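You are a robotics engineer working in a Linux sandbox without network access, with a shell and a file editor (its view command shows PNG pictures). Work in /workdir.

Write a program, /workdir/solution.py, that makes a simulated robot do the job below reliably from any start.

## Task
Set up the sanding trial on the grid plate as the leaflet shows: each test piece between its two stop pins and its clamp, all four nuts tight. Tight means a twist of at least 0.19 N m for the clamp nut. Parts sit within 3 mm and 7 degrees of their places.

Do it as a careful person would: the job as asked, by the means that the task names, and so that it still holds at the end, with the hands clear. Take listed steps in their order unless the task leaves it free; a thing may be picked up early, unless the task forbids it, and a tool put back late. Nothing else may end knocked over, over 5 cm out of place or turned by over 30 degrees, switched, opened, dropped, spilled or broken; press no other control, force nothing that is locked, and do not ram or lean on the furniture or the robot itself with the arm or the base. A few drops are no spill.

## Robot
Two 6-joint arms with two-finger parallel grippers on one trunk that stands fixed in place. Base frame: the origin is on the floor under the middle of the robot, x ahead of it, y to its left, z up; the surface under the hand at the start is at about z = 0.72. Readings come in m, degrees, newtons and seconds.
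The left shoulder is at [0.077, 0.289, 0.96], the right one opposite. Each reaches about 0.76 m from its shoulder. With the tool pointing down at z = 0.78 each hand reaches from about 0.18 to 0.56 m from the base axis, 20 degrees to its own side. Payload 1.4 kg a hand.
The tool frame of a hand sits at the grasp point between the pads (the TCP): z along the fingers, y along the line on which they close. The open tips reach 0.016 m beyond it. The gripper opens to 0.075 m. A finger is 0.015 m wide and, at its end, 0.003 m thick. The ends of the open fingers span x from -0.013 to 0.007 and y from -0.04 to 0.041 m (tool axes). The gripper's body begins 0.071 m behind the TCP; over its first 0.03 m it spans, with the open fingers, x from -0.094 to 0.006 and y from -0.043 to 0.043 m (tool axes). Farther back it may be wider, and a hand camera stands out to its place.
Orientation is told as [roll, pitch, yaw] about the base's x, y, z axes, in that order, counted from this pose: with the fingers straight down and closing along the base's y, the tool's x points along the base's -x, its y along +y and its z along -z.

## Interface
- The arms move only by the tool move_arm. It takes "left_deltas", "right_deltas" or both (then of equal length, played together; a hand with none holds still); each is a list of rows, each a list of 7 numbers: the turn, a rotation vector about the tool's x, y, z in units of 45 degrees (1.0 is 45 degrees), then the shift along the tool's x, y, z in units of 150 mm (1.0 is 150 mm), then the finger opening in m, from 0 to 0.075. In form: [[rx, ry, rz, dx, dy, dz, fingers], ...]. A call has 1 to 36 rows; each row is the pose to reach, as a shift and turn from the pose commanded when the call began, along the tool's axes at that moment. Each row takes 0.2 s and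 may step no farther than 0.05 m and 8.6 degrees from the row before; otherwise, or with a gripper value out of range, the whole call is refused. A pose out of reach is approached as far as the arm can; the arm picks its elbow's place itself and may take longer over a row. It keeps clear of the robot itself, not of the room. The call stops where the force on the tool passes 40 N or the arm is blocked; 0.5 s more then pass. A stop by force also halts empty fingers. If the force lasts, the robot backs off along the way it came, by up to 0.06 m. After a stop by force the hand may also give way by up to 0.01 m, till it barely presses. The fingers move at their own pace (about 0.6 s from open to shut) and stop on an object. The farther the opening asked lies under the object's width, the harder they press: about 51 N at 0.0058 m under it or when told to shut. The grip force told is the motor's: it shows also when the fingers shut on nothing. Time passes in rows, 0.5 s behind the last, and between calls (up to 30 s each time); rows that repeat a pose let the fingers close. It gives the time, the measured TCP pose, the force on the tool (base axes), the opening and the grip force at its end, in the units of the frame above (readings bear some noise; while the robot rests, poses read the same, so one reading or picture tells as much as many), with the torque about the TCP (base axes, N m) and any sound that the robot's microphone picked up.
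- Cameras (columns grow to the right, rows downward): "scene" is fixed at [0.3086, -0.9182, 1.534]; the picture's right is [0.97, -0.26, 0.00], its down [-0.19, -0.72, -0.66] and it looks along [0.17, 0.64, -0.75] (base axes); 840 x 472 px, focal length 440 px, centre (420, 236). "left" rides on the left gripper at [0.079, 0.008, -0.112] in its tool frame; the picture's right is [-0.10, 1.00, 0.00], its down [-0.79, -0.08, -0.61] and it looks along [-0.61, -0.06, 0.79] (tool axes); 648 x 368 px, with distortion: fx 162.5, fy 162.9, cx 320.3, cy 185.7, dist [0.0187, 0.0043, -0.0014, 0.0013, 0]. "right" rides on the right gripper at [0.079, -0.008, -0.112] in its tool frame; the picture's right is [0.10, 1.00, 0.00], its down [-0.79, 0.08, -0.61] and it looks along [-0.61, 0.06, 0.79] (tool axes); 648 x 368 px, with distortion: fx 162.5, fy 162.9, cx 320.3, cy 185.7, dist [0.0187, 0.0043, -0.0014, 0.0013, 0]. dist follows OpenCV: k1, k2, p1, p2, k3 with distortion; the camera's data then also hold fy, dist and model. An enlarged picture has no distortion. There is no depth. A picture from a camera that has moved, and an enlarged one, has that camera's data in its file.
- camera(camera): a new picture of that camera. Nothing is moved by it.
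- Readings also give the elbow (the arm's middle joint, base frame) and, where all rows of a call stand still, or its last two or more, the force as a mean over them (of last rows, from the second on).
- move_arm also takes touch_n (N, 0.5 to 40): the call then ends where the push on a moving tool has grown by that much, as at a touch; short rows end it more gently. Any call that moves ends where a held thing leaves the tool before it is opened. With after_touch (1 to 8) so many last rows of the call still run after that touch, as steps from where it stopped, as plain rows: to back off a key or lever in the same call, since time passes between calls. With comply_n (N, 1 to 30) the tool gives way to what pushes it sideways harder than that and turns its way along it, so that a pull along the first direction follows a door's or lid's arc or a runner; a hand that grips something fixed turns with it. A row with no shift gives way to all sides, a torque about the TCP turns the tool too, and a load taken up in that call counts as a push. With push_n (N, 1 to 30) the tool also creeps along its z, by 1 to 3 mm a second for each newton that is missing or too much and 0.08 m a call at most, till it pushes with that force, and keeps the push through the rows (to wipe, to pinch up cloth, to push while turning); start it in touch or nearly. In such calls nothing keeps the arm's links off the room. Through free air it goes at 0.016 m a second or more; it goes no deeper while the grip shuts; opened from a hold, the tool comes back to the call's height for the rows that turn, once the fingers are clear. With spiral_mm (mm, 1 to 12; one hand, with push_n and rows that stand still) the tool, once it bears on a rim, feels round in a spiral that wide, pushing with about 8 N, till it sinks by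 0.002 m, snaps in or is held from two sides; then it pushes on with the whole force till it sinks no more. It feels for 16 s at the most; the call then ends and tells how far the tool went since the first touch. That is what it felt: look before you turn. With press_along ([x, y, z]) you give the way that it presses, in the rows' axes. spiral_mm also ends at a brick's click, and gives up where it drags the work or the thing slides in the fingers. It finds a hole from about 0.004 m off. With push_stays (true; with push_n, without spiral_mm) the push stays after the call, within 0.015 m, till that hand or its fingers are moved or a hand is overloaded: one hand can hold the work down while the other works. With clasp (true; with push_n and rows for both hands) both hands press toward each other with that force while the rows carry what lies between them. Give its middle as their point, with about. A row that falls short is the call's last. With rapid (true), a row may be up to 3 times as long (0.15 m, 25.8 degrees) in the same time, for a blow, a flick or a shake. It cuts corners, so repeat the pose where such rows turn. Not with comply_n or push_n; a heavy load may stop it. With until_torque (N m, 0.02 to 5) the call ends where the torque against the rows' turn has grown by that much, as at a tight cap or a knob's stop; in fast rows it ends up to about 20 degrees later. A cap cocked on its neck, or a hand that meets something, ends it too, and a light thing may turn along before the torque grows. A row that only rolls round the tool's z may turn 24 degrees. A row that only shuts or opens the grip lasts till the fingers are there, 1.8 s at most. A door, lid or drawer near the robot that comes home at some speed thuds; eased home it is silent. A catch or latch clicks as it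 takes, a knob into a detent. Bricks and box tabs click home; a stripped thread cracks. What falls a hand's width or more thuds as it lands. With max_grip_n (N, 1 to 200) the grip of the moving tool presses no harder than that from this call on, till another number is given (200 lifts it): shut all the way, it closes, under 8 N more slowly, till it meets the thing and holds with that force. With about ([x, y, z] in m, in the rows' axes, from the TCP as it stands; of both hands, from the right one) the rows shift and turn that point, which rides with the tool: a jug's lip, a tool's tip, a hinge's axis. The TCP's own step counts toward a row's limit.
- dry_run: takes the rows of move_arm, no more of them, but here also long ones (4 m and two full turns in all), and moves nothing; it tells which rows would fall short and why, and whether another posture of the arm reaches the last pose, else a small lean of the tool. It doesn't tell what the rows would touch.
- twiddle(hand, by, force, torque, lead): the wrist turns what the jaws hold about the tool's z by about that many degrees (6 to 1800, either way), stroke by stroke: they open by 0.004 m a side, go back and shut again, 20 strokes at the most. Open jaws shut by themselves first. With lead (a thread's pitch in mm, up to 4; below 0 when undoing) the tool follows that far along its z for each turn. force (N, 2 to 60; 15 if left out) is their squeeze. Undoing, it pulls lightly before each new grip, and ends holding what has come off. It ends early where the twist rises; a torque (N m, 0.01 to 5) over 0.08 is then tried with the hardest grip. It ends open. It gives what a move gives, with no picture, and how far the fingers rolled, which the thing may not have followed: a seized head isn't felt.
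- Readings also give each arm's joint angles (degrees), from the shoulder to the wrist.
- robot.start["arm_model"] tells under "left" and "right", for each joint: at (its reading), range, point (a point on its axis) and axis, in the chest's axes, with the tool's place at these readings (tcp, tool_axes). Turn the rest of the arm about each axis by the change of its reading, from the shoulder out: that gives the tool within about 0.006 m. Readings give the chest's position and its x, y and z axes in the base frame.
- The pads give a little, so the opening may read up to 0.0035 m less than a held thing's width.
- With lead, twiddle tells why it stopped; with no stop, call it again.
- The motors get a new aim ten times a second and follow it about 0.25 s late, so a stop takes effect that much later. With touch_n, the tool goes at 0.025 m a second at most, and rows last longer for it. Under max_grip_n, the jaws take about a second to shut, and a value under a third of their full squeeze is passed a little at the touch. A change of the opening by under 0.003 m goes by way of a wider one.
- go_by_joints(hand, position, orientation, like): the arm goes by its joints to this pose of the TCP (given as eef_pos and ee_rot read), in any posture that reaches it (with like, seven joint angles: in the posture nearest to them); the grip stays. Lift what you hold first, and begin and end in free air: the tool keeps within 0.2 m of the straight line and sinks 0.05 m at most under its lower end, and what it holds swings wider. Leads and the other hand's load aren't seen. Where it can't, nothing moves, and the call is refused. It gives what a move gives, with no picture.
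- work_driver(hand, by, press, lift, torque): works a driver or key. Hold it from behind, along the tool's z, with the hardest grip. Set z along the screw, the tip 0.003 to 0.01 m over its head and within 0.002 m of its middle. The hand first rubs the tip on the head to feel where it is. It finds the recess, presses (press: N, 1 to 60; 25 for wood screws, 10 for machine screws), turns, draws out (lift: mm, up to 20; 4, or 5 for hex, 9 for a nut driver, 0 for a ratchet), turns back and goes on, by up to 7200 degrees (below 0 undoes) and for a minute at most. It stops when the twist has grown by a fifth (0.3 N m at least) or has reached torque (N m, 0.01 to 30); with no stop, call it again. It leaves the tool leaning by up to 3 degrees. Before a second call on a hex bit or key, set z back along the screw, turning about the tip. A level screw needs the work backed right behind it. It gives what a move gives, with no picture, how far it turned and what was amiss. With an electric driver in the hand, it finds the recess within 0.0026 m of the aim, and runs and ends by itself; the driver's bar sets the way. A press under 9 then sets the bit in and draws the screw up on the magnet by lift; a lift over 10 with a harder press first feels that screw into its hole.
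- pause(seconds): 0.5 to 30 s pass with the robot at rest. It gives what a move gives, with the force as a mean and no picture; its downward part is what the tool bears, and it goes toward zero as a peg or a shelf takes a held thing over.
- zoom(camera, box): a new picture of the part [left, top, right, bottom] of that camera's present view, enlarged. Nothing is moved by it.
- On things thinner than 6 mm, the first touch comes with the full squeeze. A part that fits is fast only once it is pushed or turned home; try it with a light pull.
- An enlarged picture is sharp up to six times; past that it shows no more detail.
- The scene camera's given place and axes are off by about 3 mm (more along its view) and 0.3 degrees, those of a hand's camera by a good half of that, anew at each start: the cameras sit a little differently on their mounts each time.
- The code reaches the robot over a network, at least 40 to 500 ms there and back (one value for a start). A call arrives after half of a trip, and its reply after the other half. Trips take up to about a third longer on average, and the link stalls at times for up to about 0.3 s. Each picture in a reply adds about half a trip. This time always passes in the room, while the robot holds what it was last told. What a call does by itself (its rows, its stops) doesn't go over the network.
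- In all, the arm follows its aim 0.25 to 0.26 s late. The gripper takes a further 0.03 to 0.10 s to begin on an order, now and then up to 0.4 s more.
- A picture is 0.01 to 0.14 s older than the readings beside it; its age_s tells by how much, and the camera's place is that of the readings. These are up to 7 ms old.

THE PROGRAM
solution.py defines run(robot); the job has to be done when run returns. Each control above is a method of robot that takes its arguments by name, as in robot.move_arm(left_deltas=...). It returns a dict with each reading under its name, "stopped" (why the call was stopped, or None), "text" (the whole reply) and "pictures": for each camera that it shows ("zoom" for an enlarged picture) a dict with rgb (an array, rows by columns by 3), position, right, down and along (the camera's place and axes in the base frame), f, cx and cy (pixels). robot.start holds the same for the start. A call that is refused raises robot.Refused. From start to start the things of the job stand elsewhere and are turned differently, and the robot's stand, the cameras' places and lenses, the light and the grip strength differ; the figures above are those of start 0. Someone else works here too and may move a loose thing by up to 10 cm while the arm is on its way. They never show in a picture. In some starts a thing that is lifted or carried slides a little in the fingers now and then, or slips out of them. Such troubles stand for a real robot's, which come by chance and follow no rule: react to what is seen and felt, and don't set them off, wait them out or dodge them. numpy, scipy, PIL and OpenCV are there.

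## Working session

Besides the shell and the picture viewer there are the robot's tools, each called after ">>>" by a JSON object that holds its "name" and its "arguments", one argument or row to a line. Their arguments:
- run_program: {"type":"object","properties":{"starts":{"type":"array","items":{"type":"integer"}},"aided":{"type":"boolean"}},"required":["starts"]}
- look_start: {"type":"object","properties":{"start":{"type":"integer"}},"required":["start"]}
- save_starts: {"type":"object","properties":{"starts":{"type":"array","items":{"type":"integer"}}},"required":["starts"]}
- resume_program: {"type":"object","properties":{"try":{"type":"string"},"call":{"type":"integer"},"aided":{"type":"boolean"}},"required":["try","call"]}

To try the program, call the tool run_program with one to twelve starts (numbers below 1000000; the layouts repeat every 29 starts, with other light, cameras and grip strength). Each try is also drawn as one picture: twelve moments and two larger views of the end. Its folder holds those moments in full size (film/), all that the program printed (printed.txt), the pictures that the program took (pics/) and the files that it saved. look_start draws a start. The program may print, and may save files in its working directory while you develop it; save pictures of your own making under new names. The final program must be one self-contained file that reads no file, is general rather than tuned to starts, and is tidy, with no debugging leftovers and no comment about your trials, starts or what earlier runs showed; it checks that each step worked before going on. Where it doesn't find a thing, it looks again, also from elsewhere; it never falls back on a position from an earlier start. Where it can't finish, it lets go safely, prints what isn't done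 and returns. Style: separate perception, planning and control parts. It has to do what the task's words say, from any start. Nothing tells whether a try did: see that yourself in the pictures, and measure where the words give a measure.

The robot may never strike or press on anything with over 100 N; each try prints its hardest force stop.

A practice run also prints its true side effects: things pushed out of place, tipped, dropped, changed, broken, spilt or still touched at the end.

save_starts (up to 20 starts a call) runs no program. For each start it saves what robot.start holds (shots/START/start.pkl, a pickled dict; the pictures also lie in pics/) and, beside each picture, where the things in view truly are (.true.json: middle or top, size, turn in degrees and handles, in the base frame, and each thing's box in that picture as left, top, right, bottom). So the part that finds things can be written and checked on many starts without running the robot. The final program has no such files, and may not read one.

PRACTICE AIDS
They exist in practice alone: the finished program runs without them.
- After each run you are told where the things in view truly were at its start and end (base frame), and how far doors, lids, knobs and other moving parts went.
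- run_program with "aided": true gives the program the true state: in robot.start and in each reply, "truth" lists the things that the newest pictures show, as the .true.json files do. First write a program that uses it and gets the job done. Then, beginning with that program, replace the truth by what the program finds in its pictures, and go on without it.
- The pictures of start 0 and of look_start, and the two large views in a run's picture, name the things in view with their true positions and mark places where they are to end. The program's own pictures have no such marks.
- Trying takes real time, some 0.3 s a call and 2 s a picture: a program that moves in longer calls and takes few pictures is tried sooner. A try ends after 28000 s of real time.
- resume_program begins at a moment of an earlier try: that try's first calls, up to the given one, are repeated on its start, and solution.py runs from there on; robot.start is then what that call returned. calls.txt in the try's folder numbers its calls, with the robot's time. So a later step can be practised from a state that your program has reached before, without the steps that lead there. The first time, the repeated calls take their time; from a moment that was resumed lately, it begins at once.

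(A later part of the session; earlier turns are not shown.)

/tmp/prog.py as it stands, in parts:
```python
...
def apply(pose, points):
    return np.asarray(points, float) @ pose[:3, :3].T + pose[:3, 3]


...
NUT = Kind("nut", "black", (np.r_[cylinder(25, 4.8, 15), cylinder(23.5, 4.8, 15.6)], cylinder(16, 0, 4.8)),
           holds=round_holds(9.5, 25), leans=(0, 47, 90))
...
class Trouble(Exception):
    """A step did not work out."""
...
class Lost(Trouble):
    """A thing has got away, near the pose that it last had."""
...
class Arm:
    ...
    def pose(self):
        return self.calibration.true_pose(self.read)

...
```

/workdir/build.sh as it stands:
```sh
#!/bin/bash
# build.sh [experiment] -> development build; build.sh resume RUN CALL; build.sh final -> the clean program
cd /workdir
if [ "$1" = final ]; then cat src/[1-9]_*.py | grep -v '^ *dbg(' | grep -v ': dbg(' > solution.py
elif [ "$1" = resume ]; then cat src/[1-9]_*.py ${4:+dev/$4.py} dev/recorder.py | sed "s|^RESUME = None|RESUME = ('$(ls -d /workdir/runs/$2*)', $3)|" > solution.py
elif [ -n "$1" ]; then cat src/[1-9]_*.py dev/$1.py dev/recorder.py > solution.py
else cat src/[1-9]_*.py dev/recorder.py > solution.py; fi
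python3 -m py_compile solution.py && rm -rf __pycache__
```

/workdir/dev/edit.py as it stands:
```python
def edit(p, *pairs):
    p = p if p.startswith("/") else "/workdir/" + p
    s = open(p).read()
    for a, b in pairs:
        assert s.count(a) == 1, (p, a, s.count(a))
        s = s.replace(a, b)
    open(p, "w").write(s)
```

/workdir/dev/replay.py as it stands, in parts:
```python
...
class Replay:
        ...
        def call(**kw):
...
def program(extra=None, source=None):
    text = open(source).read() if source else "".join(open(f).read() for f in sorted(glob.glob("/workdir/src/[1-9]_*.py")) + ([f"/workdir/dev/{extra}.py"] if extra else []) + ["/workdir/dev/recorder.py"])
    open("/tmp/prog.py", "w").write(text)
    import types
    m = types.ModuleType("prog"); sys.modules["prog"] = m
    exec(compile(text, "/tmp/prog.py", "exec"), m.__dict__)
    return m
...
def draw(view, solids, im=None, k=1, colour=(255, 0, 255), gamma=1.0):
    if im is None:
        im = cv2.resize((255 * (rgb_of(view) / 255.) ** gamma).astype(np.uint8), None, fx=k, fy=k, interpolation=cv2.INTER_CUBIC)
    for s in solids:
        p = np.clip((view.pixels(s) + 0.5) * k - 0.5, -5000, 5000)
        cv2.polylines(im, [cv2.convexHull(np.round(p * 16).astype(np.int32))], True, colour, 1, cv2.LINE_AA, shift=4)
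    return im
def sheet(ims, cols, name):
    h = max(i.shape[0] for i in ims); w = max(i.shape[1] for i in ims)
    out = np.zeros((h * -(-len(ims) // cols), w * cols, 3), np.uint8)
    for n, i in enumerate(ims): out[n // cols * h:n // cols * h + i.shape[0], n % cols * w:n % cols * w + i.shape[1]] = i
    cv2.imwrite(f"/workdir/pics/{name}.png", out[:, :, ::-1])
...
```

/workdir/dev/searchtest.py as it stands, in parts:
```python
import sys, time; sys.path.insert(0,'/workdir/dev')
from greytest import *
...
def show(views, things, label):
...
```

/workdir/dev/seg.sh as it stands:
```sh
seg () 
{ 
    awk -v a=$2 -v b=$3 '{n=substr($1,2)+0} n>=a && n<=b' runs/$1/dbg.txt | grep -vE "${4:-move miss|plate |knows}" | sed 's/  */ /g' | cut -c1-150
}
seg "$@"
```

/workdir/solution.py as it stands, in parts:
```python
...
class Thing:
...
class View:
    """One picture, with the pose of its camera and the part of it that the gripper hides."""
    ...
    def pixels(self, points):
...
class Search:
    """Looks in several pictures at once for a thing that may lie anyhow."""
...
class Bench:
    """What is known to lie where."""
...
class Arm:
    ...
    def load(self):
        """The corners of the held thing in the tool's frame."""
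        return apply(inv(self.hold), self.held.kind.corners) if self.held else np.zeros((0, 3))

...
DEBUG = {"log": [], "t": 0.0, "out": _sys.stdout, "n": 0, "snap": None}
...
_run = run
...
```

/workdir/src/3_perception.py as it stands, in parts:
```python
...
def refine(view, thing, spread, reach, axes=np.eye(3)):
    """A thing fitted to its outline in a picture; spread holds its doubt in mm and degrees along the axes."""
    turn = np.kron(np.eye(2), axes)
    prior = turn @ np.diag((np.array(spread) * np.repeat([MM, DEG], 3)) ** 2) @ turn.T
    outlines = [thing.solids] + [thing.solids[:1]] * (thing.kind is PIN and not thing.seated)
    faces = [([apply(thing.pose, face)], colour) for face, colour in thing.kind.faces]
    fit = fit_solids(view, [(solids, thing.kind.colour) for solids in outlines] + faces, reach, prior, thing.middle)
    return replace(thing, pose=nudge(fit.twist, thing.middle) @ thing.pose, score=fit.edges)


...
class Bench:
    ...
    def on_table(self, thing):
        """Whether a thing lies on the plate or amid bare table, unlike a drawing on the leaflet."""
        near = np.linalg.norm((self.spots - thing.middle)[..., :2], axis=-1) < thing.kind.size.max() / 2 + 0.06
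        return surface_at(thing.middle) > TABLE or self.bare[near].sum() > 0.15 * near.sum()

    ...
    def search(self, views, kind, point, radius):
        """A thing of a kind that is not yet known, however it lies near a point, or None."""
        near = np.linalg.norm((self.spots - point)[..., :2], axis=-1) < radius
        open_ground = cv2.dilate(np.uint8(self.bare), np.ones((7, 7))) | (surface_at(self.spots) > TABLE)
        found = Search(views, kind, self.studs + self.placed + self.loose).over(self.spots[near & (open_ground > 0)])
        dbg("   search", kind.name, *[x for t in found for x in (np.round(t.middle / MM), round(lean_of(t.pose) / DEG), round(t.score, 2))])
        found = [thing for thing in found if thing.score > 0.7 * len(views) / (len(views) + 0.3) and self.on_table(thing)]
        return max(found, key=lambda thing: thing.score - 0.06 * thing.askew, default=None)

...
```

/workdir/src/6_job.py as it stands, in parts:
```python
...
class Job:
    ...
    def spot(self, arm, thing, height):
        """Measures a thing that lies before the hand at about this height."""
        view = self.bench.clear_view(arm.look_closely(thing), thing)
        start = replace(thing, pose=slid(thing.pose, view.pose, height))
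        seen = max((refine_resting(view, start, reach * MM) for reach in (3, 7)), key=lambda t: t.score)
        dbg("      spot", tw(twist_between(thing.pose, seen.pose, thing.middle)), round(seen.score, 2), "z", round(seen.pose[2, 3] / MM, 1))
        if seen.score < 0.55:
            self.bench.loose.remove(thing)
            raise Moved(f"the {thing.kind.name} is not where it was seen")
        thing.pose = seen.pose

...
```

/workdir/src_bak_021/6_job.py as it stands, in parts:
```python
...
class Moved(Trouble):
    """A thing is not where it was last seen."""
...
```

```bash
cd /workdir && cp -r src src_bak_036 && cat > /tmp/e.py <<'EOF'
import sys; sys.path.insert(0,'/workdir/dev')
from edit import edit
edit('/workdir/src/3_perception.py',
("""    faces = [([apply(thing.pose, face)], colour) for face, colour in thing.kind.faces]
""", """    sight = view.pose[:3, 3] - thing.middle
    face_shows = thing.pose[:3, 2] @ sight > 0.25 * np.linalg.norm(sight)
    faces = [([apply(thing.pose, face)], colour) for face, colour in thing.kind.faces if face_shows]
"""),
("""        found = [thing for thing in found if thing.score > 0.7 * len(views) / (len(views) + 0.3) and self.on_table(thing)]
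""", """        least = (0.63 if kind.vivid else 0.7) * len(views) / (len(views) + 0.3)
        found = [thing for thing in found if thing.score > least and self.on_table(thing)]
"""))
edit('/workdir/src/6_job.py',
("""            self.bench.loose.remove(thing)
            raise Moved(f"the {thing.kind.name} is not where it was seen")
        thing.pose = seen.pose""", """            self.bench.loose.remove(thing)
            raise Lost(thing, "does not lie as it seemed to")
        thing.pose = seen.pose"""))
EOF
python3 /tmp/e.py; ls runs/036_start9/snap_* runs/036_start4/snap_* | sed 's/.*036_//' | tr '\n' ' '; cat > dev/expnotight.py <<'EOF'

# ---- experiment: stops after the clamps
Job.tighten = lambda self, place: None
_attempt0 = Job.attempt
def _attempt3(self, step):
    if step.kind is NUT: raise Trouble("end of the experiment")
    _attempt0(self, step)
Job.attempt = _attempt3
EOF
```

```text
start4/snap_1156.pkl start4/snap_116.pkl start4/snap_1186.pkl start4/snap_1215.pkl start4/snap_1248.pkl start4/snap_144.pkl start4/snap_236.pkl start4/snap_264.pkl start4/snap_301.pkl start4/snap_329.pkl start4/snap_42.pkl start4/snap_499.pkl start4/snap_553.pkl start4/snap_642.pkl start4/snap_722.pkl start4/snap_783.pkl start4/snap_80.pkl start4/snap_835.pkl start4/snap_898.pkl start4/snap_949.pkl start9/snap_1115.pkl start9/snap_118.pkl start9/snap_1281.pkl start9/snap_1394.pkl start9/snap_1424.pkl start9/snap_1453.pkl start9/snap_147.pkl start9/snap_1483.pkl start9/snap_175.pkl start9/snap_218.pkl start9/snap_244.pkl start9/snap_270.pkl start9/snap_299.pkl start9/snap_379.pkl start9/snap_38.pkl start9/snap_488.pkl start9/snap_544.pkl start9/snap_610.pkl start9/snap_670.pkl start9/snap_750.pkl start9/snap_76.pkl start9/snap_858.pkl start9/snap_991.pkl 
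```

```bash
cd /workdir && ./build.sh resume 036_start9 858 expnotight && grep -n "^RESUME" solution.py
```

```text
2104:RESUME = ('/workdir/runs/036_start9', 858)
```

>>> {"name": "resume_program", "arguments": {
  "try": "036_start9",
  "call": 858,
  "aided": true
}}

```text
start 9: the program ran to its end; ended at 1241 s after 148 calls; force stops 0; side effects: none; picture: runs/037_start9/film.png
truly, at the start (base frame, m): beech test piece middle [0.325, 0.052, 0.734], turned -72.0 degrees; stop pin middle [0.524, -0.462, 0.743], turned -98.0 degrees; stop pin middle [0.519, -0.502, 0.743], turned -98.0 degrees; side clamp middle [0.273, -0.424, 0.725], turned -116.0 degrees; primed test piece middle [0.291, 0.171, 0.734], turned 54.0 degrees; stop pin middle [0.513, -0.541, 0.743], turned -98.0 degrees; stop pin middle [0.507, -0.581, 0.743], turned -98.0 degrees; side clamp middle [0.281, -0.545, 0.725], turned -76.0 degrees; brass test piece middle [0.584, 0.04, 0.734], turned -106.0 degrees; stop pin middle [0.564, -0.468, 0.743], turned -98.0 degrees; stop pin middle [0.558, -0.507, 0.743], turned -98.0 degrees; side clamp middle [0.359, -0.439, 0.725], turned -114.0 degrees; lacquered test piece middle [0.494, 0.108, 0.734], turned 27.0 degrees; stop pin middle [0.553, -0.547, 0.743], turned -98.0 degrees; stop pin middle [0.547, -0.587, 0.743], turned -98.0 degrees; side clamp middle [0.393, -0.506, 0.725], turned -98.0 degrees
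truly, at the end (base frame, m): beech test piece middle [0.44, -0.057, 0.75], turned -90.0 degrees; side clamp middle [0.347, -0.057, 0.741], turned -90.0 degrees; primed test piece middle [0.424, -0.152, 0.75], turned 90.0 degrees; stop pin middle [0.48, -0.168, 0.738], turned -60.0 degrees; stop pin middle [0.416, -0.264, 0.738], turned -60.0 degrees; side clamp middle [0.347, -0.153, 0.741], turned -91.0 degrees; brass test piece middle [0.391, -0.247, 0.75], turned -90.0 degrees; stop pin middle [0.48, -0.136, 0.738], turned -60.0 degrees; stop pin middle [0.416, -0.232, 0.738], turned -60.0 degrees; side clamp middle [0.347, -0.345, 0.741], turned 88.0 degrees; lacquered test piece middle [0.408, -0.343, 0.75], turned -91.0 degrees; stop pin middle [0.448, -0.329, 0.738], turned -75.0 degrees; side clamp middle [0.348, -0.248, 0.741], turned -91.0 degrees; clamp nut middle [0.396, -0.675, 0.728], turned -101.0 degrees; clamp nut middle [0.263, -0.598, 0.728], turned -84.0 degrees; clamp nut middle [0.452, -0.663, 0.728], turned -62.0 degrees
Stopped: end of the experiment
Not done: nut at A
Not done: nut at B
Not done: nut at C
Not done: nut at D
```

```bash
cd /workdir && ls runs | tail -3 && bash dev/seg.sh 037_start9 858 1010 'move miss|plate |settle|knows|line up' | head -80
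```

```text
036_start4
036_start9
037_start9
#861 1070s measured beech test piece [-2.06 -0.62 -0.08 -0.01 0.04 -0.25] 0.68
#863 1070s measured clamp [-0.16 0.17 -3.22 0.03 0.02 0.26] 0.7
#866 1072s measured primed test piece [ 0.74 -0.2 0.09 0. 0.03 0.22] 0.73
#868 1072s measured clamp [-0.01 -0.2 -2.34 0.02 0.01 -0.62] 0.81
#871 1075s measured brass test piece [ 0.15 0.49 -0.6 -0.07 0.13 -0.12] 0.81
#873 1075s measured clamp [ 0.59 0.07 -1.69 0.18 -0.03 -0.94] 0.95
#876 1077s measured lacquered test piece [ 0.55 0.67 -0.23 0. -0. -0.8 ] 0.96
#876 1077s STEP clamp D
#880 1083s leg right [-164.42 12.34 -16. 0. 0. 60. ] cost 3.4 tilts [-10, -10] yaws 60 -30 width 49 63
#885 1091s spot [ 0.68 -0.62 0.52 0.03 -0.01 -2. ] 0.15 z -15.5
#885 1091s !! the clamp does not lie as it seemed to
#885 1091s STEP clamp D
#891 1101s search clamp [-181. 52. -11.] 0 0.38 [-183. 43. -1.] 89 0.83
#891 1101s leg right [-150.93 98.36 -5.84 1. -58.2 -159.2 ] cost 23.8 tilts [-20, 29] yaws 67 97 width 50 64
#896 1112s spot [ 0.05 -1.67 3.3 0.23 0.7 0.73] 0.81 z 1.1
#898 1113s spot [-0.7 0.01 0.54 0.48 0.97 0.01] 0.84 z 1.4
#901 1116s spot [0.38 0.22 0.46 0.56 1.06 0.21] 0.85 z 1.7
#902 1118s closed 0.049 [ 0.9 -0.8 1.8]
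#903 1118s hold [-0.75 0.32 0.42 -1.4 -0.77 0.04] 0.82
#904 1122s lifted 0.049 [-0.6 0.5 -1.9]
#907 1124s hold [-0.26 -0.06 0.47 -0.54 -0.2 -0.27] 0.93
#909 1128s sink -4 [ 0.6 1.97 1.91 0.25 -0.01 -0.09] [-2. -2.4 10.1]
#919 1144s search clamp [-158. 102. -11.] 0 0.89 [-158. 101. -8.] 11 0.9
#920 1156s leg left [-160. 131.15 -16. 0. 0. 90. ] cost 4.2 tilts [-10, -10] yaws 9 -90 width 31 45
#925 1162s spot [-0.13 -0.22 -1.42 -0.08 0.28 -0.11] 0.83 z -17.5
#927 1164s spot [-0.69 -0.77 1.76 -0.06 0.31 0.03] 0.81 z -15.8
#929 1166s spot [ 0.26 0.12 -0.96 -0.07 0.37 0.02] 0.92 z -16.8
#930 1168s closed 0.0286 [0.2 2. 0.9]
#931 1168s hold [ 2.71 0.13 -0.03 -0.16 1.48 0.91] 0.88
#932 1171s lifted 0.0286 [ 0.1 -0.5 -1.2]
#935 1175s hold [ 0.45 -0.01 0.96 -0.39 0.59 -0.96] 0.87
#937 1178s sink -4 [-1.56 3.54 -0.83 0.7 0.19 -0.15] [-1.4 2.3 1.3]
#941 1188s leg right final cost 0.2 tilts [0, 0] yaws 90 0 width 31 45
#946 1193s spot [ 0.19 -0.44 0.23 0.05 0.06 0.16] 0.74 z -15.8
#948 1195s spot [-0.2 0.67 -1.29 -0.13 0.1 -0.21] 0.74 z -17.0
#950 1196s spot [ 0.44 0.01 0. -0.19 0.13 -0.04] 0.81 z -17.0
#951 1198s closed 0.0311 [-0.5 -1.2 2.8]
#952 1198s hold [ 0.53 0.47 -1.15 -1.57 0.98 -1.28] 0.82
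#953 1201s lifted 0.0311 [-0.1 0.2 -1.6]
#956 1205s hold [ 0.16 -0.05 -0.2 -0.06 -0.08 -0.08] 0.78
#979 1221s sink 12 [ 0.41 -0.04 11.58 0.45 0.22 -0.15] [0.4 1.1 0.9]
#980 1223s sink -3 [ 0.63 -0.13 -0.1 0.45 0.13 -0.15] [-0.7 0.1 3.4]
#985 1227s measured clamp [ 0.53 -0.4 -0.7 0.15 -0.19 -1.65] 0.93
#988 1230s measured beech test piece [-1.9 -0.58 -0.03 -0.01 0.04 -0.18] 0.77
#990 1230s measured clamp [-0.14 -0.06 -2.41 0.02 0.02 0.43] 0.7
#993 1232s measured primed test piece [ 0.77 -0.16 0.14 -0.01 0.02 0.33] 0.77
#995 1232s measured clamp [-0.03 -0.11 -2.19 0.02 0.03 -0.66] 0.75
#998 1235s measured brass test piece [ 0.1 0.52 -0.53 -0.04 0.1 -0.09] 0.73
#1000 1235s measured clamp [ 0.46 0.09 -1.48 0.19 -0.04 -0.98] 0.94
#1003 1237s measured lacquered test piece [ 0.73 0.7 -0.33 0. 0.02 -0.83] 0.9
#1005 1237s measured clamp [ 0.09 -0.37 -2.3 0.01 0.03 -1.58] 0.91
```

```bash
cd /workdir && ./build.sh resume 036_start4 949 expnotight && grep -n "^RESUME" solution.py
```

```text
2104:RESUME = ('/workdir/runs/036_start4', 949)
```

>>> {"name": "resume_program", "arguments": {
  "try": "036_start4",
  "call": 949,
  "aided": true
}}

```text
start 4: the program ran to its end; ended at 1433 s after 179 calls; force stops 0; side effects: none; picture: runs/038_start4/film.png
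truly, at the start (base frame, m): beech test piece middle [0.342, -0.045, 0.734], turned -86.0 degrees; stop pin middle [0.528, -0.591, 0.743], turned -92.0 degrees; stop pin middle [0.527, -0.631, 0.743], turned -92.0 degrees; side clamp middle [0.288, -0.537, 0.725], turned -177.0 degrees; primed test piece middle [0.296, 0.097, 0.734], turned -48.0 degrees; stop pin middle [0.525, -0.671, 0.743], turned -92.0 degrees; stop pin middle [0.524, -0.711, 0.743], turned -92.0 degrees; side clamp middle [0.287, -0.653, 0.725], turned -80.0 degrees; brass test piece middle [0.651, -0.071, 0.734], turned -75.0 degrees; stop pin middle [0.568, -0.593, 0.743], turned -92.0 degrees; stop pin middle [0.567, -0.633, 0.743], turned -92.0 degrees; side clamp middle [0.386, -0.554, 0.725], turned -83.0 degrees; lacquered test piece middle [0.528, 0.036, 0.734], turned -153.0 degrees; stop pin middle [0.565, -0.673, 0.743], turned -92.0 degrees; stop pin middle [0.564, -0.713, 0.743], turned -92.0 degrees; side clamp middle [0.368, -0.661, 0.725], turned -76.0 degrees
truly, at the end (base frame, m): beech test piece middle [0.44, -0.156, 0.75], turned -90.0 degrees; stop pin middle [0.512, -0.14, 0.738], turned -45.0 degrees; stop pin middle [0.48, -0.236, 0.738], turned -61.0 degrees; side clamp middle [0.347, -0.156, 0.741], turned 88.0 degrees; primed test piece middle [0.424, -0.252, 0.75], turned -90.0 degrees; stop pin middle [0.48, -0.268, 0.738], turned -13.0 degrees; stop pin middle [0.416, -0.364, 0.738], turned -45.0 degrees; side clamp middle [0.348, -0.444, 0.741], turned 89.0 degrees; brass test piece middle [0.39, -0.348, 0.75], turned 89.0 degrees; stop pin middle [0.512, -0.172, 0.738], turned -45.0 degrees; stop pin middle [0.416, -0.332, 0.738], turned -59.0 degrees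; side clamp middle [0.347, -0.252, 0.741], turned -91.0 degrees; lacquered test piece middle [0.408, -0.445, 0.75], turned 90.0 degrees; stop pin middle [0.448, -0.428, 0.738], turned -73.0 degrees; stop pin middle [0.448, -0.46, 0.738], turned 27.0 degrees; side clamp middle [0.347, -0.348, 0.741], turned -92.0 degrees
Stopped: end of the experiment
Not done: nut at A
Not done: nut at B
Not done: nut at C
Not done: nut at D
```

```bash
cd /workdir; bash dev/seg.sh 038_start4 949 1200 'move miss|plate |settle|knows|line up' | head -60
```

```text
#952 1183s measured beech test piece [-1.66 -0.18 0.18 0.04 -0.01 0.01] 0.73
#954 1183s measured clamp [-0.13 0.14 -2.46 -0. 0.02 -1.5 ] 0.82
#957 1186s measured primed test piece [ 0.78 -0.27 -0.15 0.01 0.06 0.22] 0.71
#959 1186s measured clamp [ 0.24 0.16 -1.42 0.18 -0.03 -1.45] 0.64
#962 1188s measured brass test piece [-0.78 -0.17 -0.59 0.01 0.04 -1.08] 0.81
#964 1188s measured clamp [ 0.25 0. -3.68 0.01 -0.08 -1.99] 0.92
#967 1191s measured lacquered test piece [ 0.13 -1. -0.25 -0. -0. 0.07] 0.96
#967 1191s STEP clamp D
#979 1210s search clamp [-59. -87. 5.] 0 0.42 [-72. -83. 26.] 74 0.77
#985 1222s search clamp [-63. -83. 5.] 0 0.29 [-67. -79. 16.] 65 0.67
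#985 1222s leg right [-165.16 -127.6 -6.02 -37.5 -15.5 32.8 ] cost 23.1 tilts [10, -15] yaws -111 -51 width 50 64
#990 1229s spot [ -2.86 -6.61 -3.36 -23.2 5.08 -6.74] 0.46 z 10.9
#990 1229s !! the clamp does not lie as it seemed to
#990 1229s STEP clamp D
#996 1243s search clamp [-63. -83. 5.] 0 0.29 [-67. -78. 16.] 66 0.67
#996 1243s leg right [-160.92 -129. -6.82 -32.6 -26.3 59. ] cost 23.9 tilts [0, -26] yaws -110 -20 width 51 65
#1001 1250s spot [-1.42 -2.75 -2.41 -1.23 0.91 -1.65] 0.24 z 10.3
#1001 1250s !! the clamp does not lie as it seemed to
#1001 1250s STEP clamp D
#1007 1263s search clamp [-63. -83. 5.] 0 0.28 [-67. -80. 17.] 70 0.65
#1007 1263s leg right [ -34.54 -232.96 -7.38 -23. 48.7 -143.2 ] cost 24.3 tilts [10, 40] yaws 70 -50 width 52 66
#1012 1273s spot [-1.34 -2.51 0.01 -3.46 5.55 2.39] 0.39 z 14.5
#1012 1273s !! the clamp does not lie as it seemed to
#1012 1273s STEP clamp D
#1018 1286s search clamp [-63. -74. 5.] 0 0.27 [-67. -77. 20.] 59 0.61
#1018 1286s leg right [ -63.52 -232.26 -6.46 -39.3 20.6 -87. ] cost 23.8 tilts [20, 17] yaws -23 -83 width 27 41
#1023 1294s spot [ 2.87 -0.91 0.25 -5.66 -11.78 1.13] 0.23 z 13.5
#1023 1294s !! the clamp does not lie as it seemed to
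#1023 1294s STEP clamp D
#1029 1304s search clamp [-67. -64. 5.] 0 0.31 [-67. -79. 16.] 68 0.67
#1029 1304s leg right [-152.91 -145.39 -7.38 -16. -45.2 113.6 ] cost 24.6 tilts [20, -8] yaws -110 40 width 52 66
#1034 1311s spot [ -3.62 -6.49 -3.32 -19.17 9.18 -6.68] 0.61 z 11.5
#1036 1313s spot [-1.03 -0.28 0.76 -0.93 0.47 -0.68] 0.77 z 12.3
#1039 1317s spot [ 0.34 -0.88 0.71 -0.02 -0.14 0.45] 0.65 z 13.0
#1040 1318s closed 0.0495 [-0.2 -0.8 1.6]
#1041 1318s hold [ 1.22 0.08 1.44 -0.33 -2.1 -6.86] 0.78
#1042 1321s lifted 0.0495 [ 0.3 0.6 -1.2]
#1045 1328s hold [ 1.55 -0.78 -1.06 4.26 3.8 2.88] 0.78
#1047 1332s sink -4 [-2.31 0.84 -1.69 -0.23 0.41 0.51] [-0.1 1.2 1.7]
#1057 1350s search clamp [-162. -140. -11.] 0 0.81 [-163. -140. -8.] 19 0.83
#1057 1350s leg right [-155.57 -172.34 -16. -0. -0. -120. ] cost 4.0 tilts [-10, -10] yaws -65 60 width 31 45
#1062 1357s spot [-0.48 0.3 -0.79 0.21 0.09 -0.15] 0.71 z -16.9
#1064 1359s spot [-0.25 -0.4 -0.29 0.35 0.12 0. ] 0.79 z -17.2
#1067 1362s spot [0.11 0.28 0.72 0.47 0.18 0.17] 0.85 z -16.6
#1068 1364s closed 0.0291 [-0.7 1.8 0.2]
#1069 1364s hold [-0.04 -0.23 -0.84 -0.61 1.35 -0.01] 0.78
#1070 1367s lifted 0.0291 [ 0.6 0.2 -1.2]
#1073 1372s hold [-0.08 0.01 0.19 0.39 -0.06 0.16] 0.86
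#1075 1377s sink -4 [-1.46 -0.4 0.32 -0.14 0.28 0.36] [-1. 1.3 5.2]
#1078 1381s leg right final cost 0.3 tilts [0, 0] yaws -120 0 width 31 45
#1083 1389s spot [-0.73 -0.39 0.39 -0.09 -0.02 -0.25] 0.77 z -15.6
#1085 1392s spot [ 0.21 -0.7 -0.43 -0.08 -0.01 0.09] 0.7 z -16.0
#1088 1395s spot [-0.49 -1.16 -0.33 0.02 0.01 -0.03] 0.72 z -16.3
#1089 1396s closed 0.0303 [ 0.7 -0.6 -0.3]
#1090 1396s hold [-0.44 0.22 0.9 -0.87 -0.65 -0.61] 0.66
#1091 1400s lifted 0.0303 [-1.4 1.1 -2.9]
#1094 1405s hold [ 0.4 0.17 -0.81 -0.92 2.02 -0.72] 0.8
#1101 1411s sink 12 [ 1.25 0.7 12.41 -0.1 -0.43 0.12] [ 0.2 -0.6 1.2]
#1102 1414s sink -3 [ 1.49 0.35 -0.56 -0.2 -0.42 0.12] [-0.7 -0.1 1.5]
#1107 1418s measured clamp [ 0.55 -0.22 -0.74 0.18 -0.15 -1.29] 0.89
```

```bash
cd /workdir && cat dev/replay.py | head -70; cat dev/searchtest.py; bash dev/seg.sh 038_start4 979 1001 'xxx' | head -50
```

```text
"""Replays a recorded try against the present source, offline."""
import pickle, sys, cv2, numpy as np, glob, os
def unpack(o):
    if isinstance(o, dict):
        return {k: (cv2.imdecode(np.frombuffer(v[1], np.uint8), cv2.IMREAD_COLOR) if k == "rgb" else unpack(v)) for k, v in o.items()}
    return o
def records(path):
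    with open(path, "rb") as f:
        while True:
            try: yield pickle.load(f)
            except EOFError: return
class End(BaseException): pass
class Refused(Exception): pass
class Replay:
    Refused = Refused
    def __init__(self, folder, debug, stop=None, hook=None):
        self.it = records(folder + "/calls.pkl"); self.start = unpack(next(self.it)); self.n = 0; self.debug = debug; self.stop = stop
        self.pics = {}; self.hook = hook
    def __getattr__(self, name):
        def call(**kw):
            if self.stop is not None and self.n >= self.stop: raise End("stop")
            try: n, k, r = next(self.it)
            except StopIteration: raise End("end of record")
            self.n += 1; self.debug["n"] = self.n
            if n != name: raise End(f"call {self.n}: recorded {n}, now {name}")
            if isinstance(r, str): raise Refused(r)
            r = unpack(r); self.debug["t"] = r.get("time_s", self.debug["t"]); self.debug["last"] = r
            return r
        return call
def program(extra=None, source=None):
    text = open(source).read() if source else "".join(open(f).read() for f in sorted(glob.glob("/workdir/src/[1-9]_*.py")) + ([f"/workdir/dev/{extra}.py"] if extra else []) + ["/workdir/dev/recorder.py"])
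    open("/tmp/prog.py", "w").write(text)
    import types
    m = types.ModuleType("prog"); sys.modules["prog"] = m
    exec(compile(text, "/tmp/prog.py", "exec"), m.__dict__)
    return m
def rgb_of(view): return np.clip(np.exp(view.log) - 6, 0, 255).astype(np.uint8)
def draw(view, solids, im=None, k=1, colour=(255, 0, 255), gamma=1.0):
    if im is None:
        im = cv2.resize((255 * (rgb_of(view) / 255.) ** gamma).astype(np.uint8), None, fx=k, fy=k, interpolation=cv2.INTER_CUBIC)
    for s in solids:
        p = np.clip((view.pixels(s) + 0.5) * k - 0.5, -5000, 5000)
        cv2.polylines(im, [cv2.convexHull(np.round(p * 16).astype(np.int32))], True, colour, 1, cv2.LINE_AA, shift=4)
    return im
def sheet(ims, cols, name):
    h = max(i.shape[0] for i in ims); w = max(i.shape[1] for i in ims)
    out = np.zeros((h * -(-len(ims) // cols), w * cols, 3), np.uint8)
    for n, i in enumerate(ims): out[n // cols * h:n // cols * h + i.shape[0], n % cols * w:n % cols * w + i.shape[1]] = i
    cv2.imwrite(f"/workdir/pics/{name}.png", out[:, :, ::-1])
if __name__ == "__main__":
    m = program()
    try: m._run(Replay(sys.argv[1], m.DEBUG))
    except End as e: print("END", e)
import sys, time; sys.path.insert(0,'/workdir/dev')
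from greytest import *
m.DEBUG["out"] = sys.stdout
ims = []
def show(views, things, label):
    row = []
    for v in views[:3]:
        c = v.pixels(things[0].middle) if things else np.array([324, 150]); k = 2
        im = draw(v, [], k=k, gamma=.75)
        for t in things: draw(v, t.solids, im, k=k, colour=(255, 0, 255) if t.askew else (255, 255, 0))
        x, y = np.clip(c * k - (150, 120), 0, (648 * k - 300, 368 * k - 240)).astype(int)
        row.append(im[y:y + 240, x:x + 300].copy())
    row += [np.zeros((240, 300, 3), np.uint8)] * (3 - len(row))
    cv2.putText(row[0], label, (3, 18), 0, 0.55, (0, 255, 255), 2); ims.append(np.concatenate(row, 1))
for spec in sys.argv[1:]:
    run, _, pick = spec.partition(":")
    if run.startswith("grey"):
        data = pickle.load(open(f"/workdir/dev/{run}.pkl", "rb"))
        d = [data[int(i)] for i in pick.split(",")]
        b = m.Bench(); things = [thing_of(t) for t in d[-1][1]]; g = [t for t in things if t.kind is m.PRIMED][0]; b.placed = [t for t in things if t is not g]; b.bare[:] = True
        views = [view_of(x[0]) for x in d]; t0 = time.time(); t = b.search(views, m.PRIMED, g.middle + (0.03, 0.03, 0), 0.2)
        print(run, "true", np.round(g.middle / m.MM), round(time.time() - t0, 1), "s"); show(views, [t] * bool(t), run); continue
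    for c in pickle.load(open(f"/workdir/dev/loss_{run}.pkl", "rb")):
        lost = thing_of(c["lost"])
        if pick and not any(p == str(c["call"]) or p in lost.kind.name for p in pick.split(",")) or not c["views"]: continue
        b = m.Bench(); b.placed = [thing_of(t) for t in c["placed"]]; b.loose = [thing_of(t) for t in c["loose"]]; b.bare, b.covered = c["bare"], c["covered"]
        b.loose = [t for t in b.loose if not (t.kind is lost.kind and m.same_place(t, lost))]
        views = [view_of(d) for d in c["views"]]; t0 = time.time(); m.DEBUG["n"] = c["call"]
        t = b.search(views, lost.kind, lost.middle, 0.2)
        print("      ", run, c["call"], len(views), "views", round(time.time() - t0, 1), "s", t and ("askew" if t.askew else "resting"))
        show(views, [t] * bool(t), f"{c['call']} {lost.kind.name[:6]} " + (f"{t.score:.2f} {m.lean_of(t.pose) / m.DEG:.0f}" if t else "none"))
sheet(ims, 2 if len(ims) > 4 else 1, "show")
#979 1210s plate [-0.44 0.14 0.08 0.02 0.12 0.04] sd [0.24 0.2 0.28] 0.78 4
#979 1210s knows nut [ 437.35 -582.64 720.38 0. 1.3 -0.6 ] 0.87
#979 1210s knows nut [ 250.1 -726.29 724.58 0. 1.3 -0.6 ] 0.86
#979 1210s knows nut [ 343.44 -730.28 722.42 0. 1.3 -0.6 ] 1.0
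#979 1210s knows pin rack [ 528.86 -657.34 720.95 0. 1.3 -2.1 ] 0.95
#979 1210s knows nut [ 426.5 -640.48 720.58 0. 1.3 -0.6 ] 0.83
#979 1210s search clamp [-59. -87. 5.] 0 0.42 [-72. -83. 26.] 74 0.77
#980 1214s move miss [-3.35 -1.35 -1.64 0.33 0.56 -0.14] way 123 [-1.4 0.5 0.7]
#981 1214s plate [-0.14 0.13 -0.1 0.02 0.04 0.06] sd [0.17 0.15 0.22] 0.59 8
#982 1217s move miss [ 1.71 0.23 0.26 -0.31 -0.57 -0.3 ] way 7 [ 1.1 -0.3 -1. ]
#983 1217s plate [-0.17 0. -0.01 -0.01 0.04 0.03] sd [0.17 0.15 0.22] 0.77 6
#984 1222s move miss [0.25 0.77 0.49 0.09 0.14 0.32] way 7 [-0.9 0.2 0.9]
#985 1222s plate [-0.37 0.06 -0.22 0.03 0.1 -0.04] sd [0.14 0.11 0.2 ] 0.66 16
#985 1222s search clamp [-63. -83. 5.] 0 0.29 [-67. -79. 16.] 65 0.67
#985 1222s knows nut [ 452.27 -592.2 723.82 -0.2 0.9 -1.3 ] 0.86
#985 1222s knows nut [ 262.64 -734.03 727.32 -0.2 0.9 -1.3 ] 0.86
#985 1222s knows nut [ 355.94 -739.24 725.82 -0.2 0.9 -1.3 ] 1.0
#985 1222s knows pin rack [ 542.3 -668.73 725.34 -0.2 0.9 -2.8 ] 0.95
#985 1222s knows nut [ 440.16 -650.54 724.2 -0.2 0.9 -1.3 ] 0.83
#985 1222s knows clamp [ 348.14 -389.87 749.09 -65.2 10.2 -23.7 ] 0.67
#985 1222s leg right [-165.16 -127.6 -6.02 -37.5 -15.5 32.8 ] cost 23.1 tilts [10, -15] yaws -111 -51 width 50 64
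#988 1229s move miss [ 2.32 -0.31 2.27 -0.16 -0.44 0.02] way 38 [ 1.4 -0.9 -0.2]
#989 1229s plate [-0.14 -0.39 -0.04 -0.09 0.03 -0.01] sd [0.11 0.12 0.18] 0.81 13
#990 1229s spot [ -2.86 -6.61 -3.36 -23.2 5.08 -6.74] 0.46 z 10.9
#990 1229s !! the clamp does not lie as it seemed to
#990 1229s STEP clamp D
#991 1234s move miss [ 0.68 0.08 -1.61 -0.02 0.13 -0.05] way 33 [-1.9 1.5 -0.3]
#992 1234s plate [-0.61 0.17 -0.03 0.07 0.14 0.03] sd [0.15 0.14 0.21] 0.6 8
#993 1238s move miss [-0.82 0.31 0.89 -0.12 0.05 -0.08] way 3 [ 0.2 0.4 -0.2]
#994 1238s plate [-0.2 0.18 -0.07 0.02 0.06 0.04] sd [0.16 0.14 0.22] 0.72 7
#995 1243s move miss [ 0.46 -0.6 -1.56 0.11 -0.06 0.12] way 6 [ 1.1 -0.1 0.3]
#996 1243s plate [-0.09 0.09 -0.17 0.02 0.04 -0.05] sd [0.13 0.11 0.2 ] 0.76 15
#996 1243s search clamp [-63. -83. 5.] 0 0.29 [-67. -78. 16.] 66 0.67
#996 1243s knows nut [ 438.05 -582.2 720.39 0. 1.3 -0.6 ] 0.74
#996 1243s knows nut [ 250.05 -726.3 724.61 0. 1.3 -0.6 ] 0.86
#996 1243s knows nut [ 343.39 -730.3 722.45 0. 1.3 -0.6 ] 1.0
#996 1243s knows pin rack [ 528.82 -657.37 720.98 0. 1.3 -2.1 ] 0.95
#996 1243s knows nut [ 427.24 -640.57 720.6 0. 1.3 -0.6 ] 1.0
#996 1243s knows clamp [ 331.19 -380.75 747.01 -66.4 8.6 -24.9 ] 0.67
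#996 1243s knows nut [ 452.51 -592.39 723.82 -0.2 0.9 -1.3 ] 0.74
#996 1243s knows nut [ 262.64 -734.03 727.32 -0.2 0.9 -1.3 ] 0.86
#996 1243s knows nut [ 355.94 -739.24 725.82 -0.2 0.9 -1.3 ] 1.0
#996 1243s knows pin rack [ 542.3 -668.73 725.34 -0.2 0.9 -2.8 ] 0.95
#996 1243s knows nut [ 440.95 -650.61 724.19 -0.2 0.9 -1.3 ] 1.0
#996 1243s knows clamp [ 348.09 -389.47 748.89 -66.5 8.6 -25.8 ] 0.67
#996 1243s leg right [-160.92 -129. -6.82 -32.6 -26.3 59. ] cost 23.9 tilts [0, -26] yaws -110 -20 width 51 65
#999 1250s move miss [ 0.35 0.88 1.81 0.21 -0.21 -0.27] way 35 [-0.2 0.2 1. ]
#1000 1250s plate [ 0.18 0.58 0.02 0.03 -0.02 0.11] sd [0.1 0.09 0.16] 0.7 16
#1001 1250s spot [-1.42 -2.75 -2.41 -1.23 0.91 -1.65] 0.24 z 10.3
#1001 1250s !! the clamp does not lie as it seemed to
```

```bash
cd /workdir && cat > dev/resumed.py <<'EOF'
"""resumed.py RUN call… : replays a resumed try with its own source; keeps the arguments of every Bench.search up to the last call."""
import sys; sys.path.insert(0,'/workdir/dev')
from replay import *
import io, contextlib
folder = sorted(glob.glob("/workdir/runs/" + sys.argv[1] + "*"))[0]; last = int(sys.argv[2])
m = program(source=folder + "/solution.py"); m.DEBUG["out"] = open("/tmp/show.txt", "w")
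got = []
search = m.Bench.search
def search2(self, views, kind, point, radius):
    t = search(self, views, kind, point, radius)
    got.append(dict(call=m.DEBUG["n"], views=[v.__dict__ for v in views], kind=kind.name, point=point, t=t and t.pose,
                    known=[(o.kind.name, o.pose, o.seated) for o in self.placed + self.loose], bare=self.bare.copy()))
    return t
m.Bench.search = search2
try: m._run(Replay(folder, m.DEBUG, stop=last))
except (End, m.Trouble) as e: print(e)
pickle.dump(got[-3:], open("/tmp/searches.pkl", "wb")); print([g["call"] for g in got])
EOF
cd runs/038_start4 && time python3 /workdir/dev/resumed.py 038_start4 997
cat > /tmp/v.py <<'EOF'
import sys; sys.path.insert(0,'/workdir/dev')
from replay import *
m = program(); m.DEBUG["out"] = sys.stdout
kinds = {k.name: k for k in m.__dict__.values() if isinstance(k, m.Kind)}
g = pickle.load(open("/tmp/searches.pkl", "rb"))[-1]
views = []
for d in g["views"]:
    v = m.View.__new__(m.View); v.__dict__.update(d); views.append(v)
known = [m.Thing(kinds[n], p, seated=s) for n, p, s in g["known"]]
t = m.Thing(m.CLAMP, g["t"]); ims = []
S = m.Search(views, m.CLAMP, known)
for v, (vv, mask) in zip(views, S.views):
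    k = 4; c = v.pixels(t.middle); im = draw(v, t.solids, k=k, gamma=.7)
    im2 = cv2.resize(np.uint8(np.dstack([mask * 255, vv.hidden * 120, mask * 255])), None, fx=k, fy=k, interpolation=cv2.INTER_NEAREST)
    x, y = np.clip(c * k - (250, 200), 0, (648 * k - 500, 368 * k - 400)).astype(int)
    ims += [im[y:y + 400, x:x + 500], im2[y:y + 400, x:x + 500]]
sheet(ims[::2] + ims[1::2], 3, "show")
EOF
python3 /tmp/v.py
```

```text
stop
[979, 985, 996]
real	0m16.557s
user	0m16.349s
sys	0m0.845s
```

View /workdir/pics/show.png

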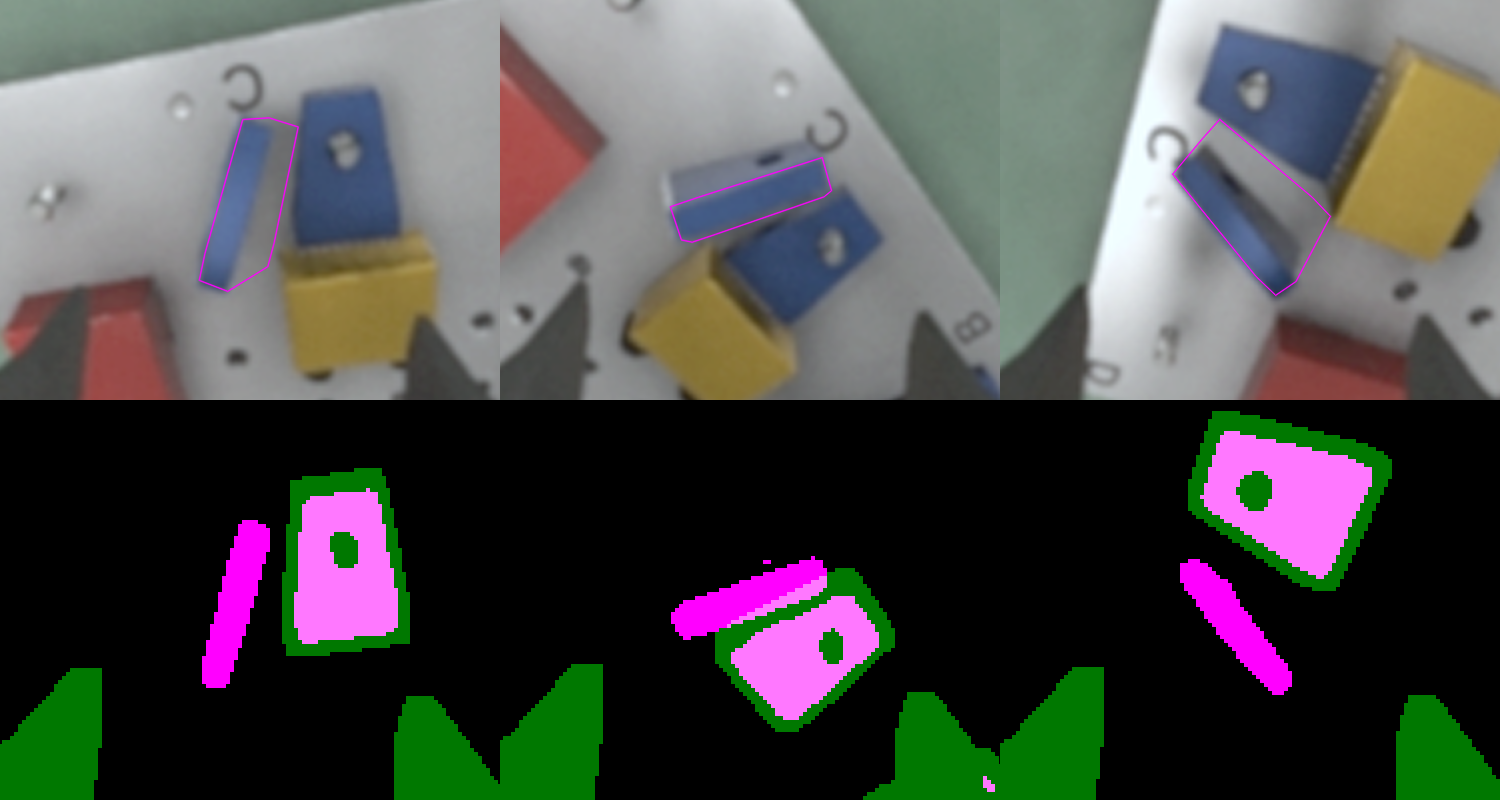

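```bash
cd /workdir && ./build.sh final && awk 'length > 120 {print FILENAME": "FNR": "length}' solution.py | wc -l; for f in src/*.py; do grep -v 'dbg(' $f | awk -v f=$f 'length > 120 {print f": "$0}'; done; python3 -m pyflakes solution.py 2>&1 | head; python3 - <<'EOF'
import ast, re
src = open('/workdir/solution.py').read()
tree = ast.parse(src)
names = set()
for n in ast.walk(tree):
    if isinstance(n, (ast.FunctionDef, ast.ClassDef)): names.add(n.name)
    elif isinstance(n, ast.Name) and isinstance(n.ctx, ast.Store): names.add(n.id)
    elif isinstance(n, ast.Attribute) and isinstance(n.ctx, ast.Store): names.add(n.attr)
    elif isinstance(n, ast.arg): names.add(n.arg)
print([n for n in sorted(names) if len(re.findall(r'\b' + n + r'\b', src)) < 2])
for f in ast.walk(tree):
    if isinstance(f, ast.FunctionDef):
        stores = {n.id for n in ast.walk(f) if isinstance(n, ast.Name) and isinstance(n.ctx, ast.Store)} | {a.arg for a in f.args.args}
        loads = {n.id for n in ast.walk(f) if isinstance(n, ast.Name) and isinstance(n.ctx, ast.Load)}
        u = stores - loads - {'_', 'self'}
        if u: print(f.name, u)
EOF
```

```text
25
src/3_perception.py:             peak = [0.5 * (a - c) / (a - 2 * b + c - 1e-9) for a, b, c in (match[i - 1:i + 2, j], match[i, j - 1:j + 2])]
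src/3_perception.py:     outlines = [apply(shifted(clamp.pose, *min((stud - clamp.pose[:3, 3] for stud in STUD_FEET), key=np.linalg.norm)), solid)
src/3_perception.py:     doubt = np.sqrt(np.trace((twist_map(frame(pivot), np.zeros(3)) @ prior @ twist_map(frame(pivot), np.zeros(3)).T)[:2, :2]))
src/3_perception.py:         shape = (outside < 0) / (outside < 0).sum() - ((outside > 0) & (outside < 0.02)) / ((outside > 0) & (outside < 0.02)).sum()
src/3_perception.py:             window = cv2.warpAffine(votes, np.c_[np.eye(2), play - origin], tuple(shape + 2 * play), flags=cv2.INTER_NEAREST)
src/3_perception.py:                              and (other.kind.colour == thing.kind.colour or np.linalg.norm(other.middle - eye) < nearer)])
src/3_perception.py:                 if not self.on_table(thing) or any(other.kind is kind and same_place(thing, other) for other in self.placed):
src/3_perception.py:             old.pose, old.score, old.seated = nudge(np.r_[np.zeros(5), -spare], thing.middle) @ thing.pose, thing.score, thing.seated
src/4_planning.py:         elbow = np.arccos(np.clip((out ** 2 + up ** 2 - upper ** 2 - fore ** 2) / (2 * upper * fore), -1, np.cos(8 * DEG)))
src/4_planning.py:         """The pose to be read when the tool is as near to goal as it gets, its joint angles, and how far it stays off."""
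src/4_planning.py:         holds += [(centre + axis * share * np.ptp(thing.corners @ axis), across, np.ptp(span)) for share in (0, -0.2, 0.2)]
src/4_planning.py:     points += [(x, y, -71) for x in np.linspace(-94, 6, 6) for y in np.linspace(-1, 1, 6) * max(43, opening / 2 / MM + 25)]
src/4_planning.py:         close = (points[..., 2] < high[2] + 0.01) & (np.abs(points - thing.middle)[..., :2].max(-1) < thing.kind.size.max() + 0.02)
src/4_planning.py:     return [level(x, y, TABLE, yaw) @ rest for x, y in spots[:24:2] + spots[24:200:8] for yaw in np.arange(0, 360, 30) * DEG]
src/4_planning.py:         way = np.array([distance(spot, thing.pose) + distance(spot, goal) for spot in spots]) - distance(thing.pose, goal)
src/6_job.py:         if (thing not in self.bench.loose or not same_place(thing, planned) or abs(thing.turned_from(planned.pose)) > 15 * DEG
src/6_job.py:                 or clearance((thing.pose @ grasp.tool)[None], grasp.width, grasp.opening, self.bench.around(thing))[0] < -1 * MM):
src/6_job.py:             if any(arm is other and np.allclose(pose, tool, atol=0.02) for other, pose in blocked for tool in (start, end)):
src/6_job.py:         back = np.array([0, 0] if arm.held.kind in (PIN, NUT) else [3.5, 3.5] if arm.held.kind is CLAMP else [6, 2]) * MM
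src/6_job.py:             arm.move(shifted(place, x=-np.interp(height, (0, 3, 7), (0, *back[::-1])), z=height * MM) @ arm.hold, step=6 * MM)
src/6_job.py:             if height < 4 and np.linalg.norm(miss[:2]) < within + 0.08 * MM * count and np.linalg.norm(miss[3:]) < 1 * DEG:
src/6_job.py:         ledge = CLAMP.size[2] * any(other.kind is CLAMP and abs((other.pose - place)[1, 3]) < PITCH for other in self.bench.placed)
src/6_job.py:             if seen.score > 0.4 and np.linalg.norm([x, y, max(z, 0)]) < within and abs(seen.turned_from(step.place)) < 5 * DEG:
src/6_job.py:                 costs = efforts(arm, self.bench, thing, places, [Grasp(arm.hold, arm.opening, arm.opening + 10 * MM)])[:, 0]
src/6_job.py:             steps = [step for step in self.steps if step in self.done and step.letter == letter and step.kind is not PIN]
python3.13: No module named pyflakes
['force', 'labels']
find_things {'labels'}
```

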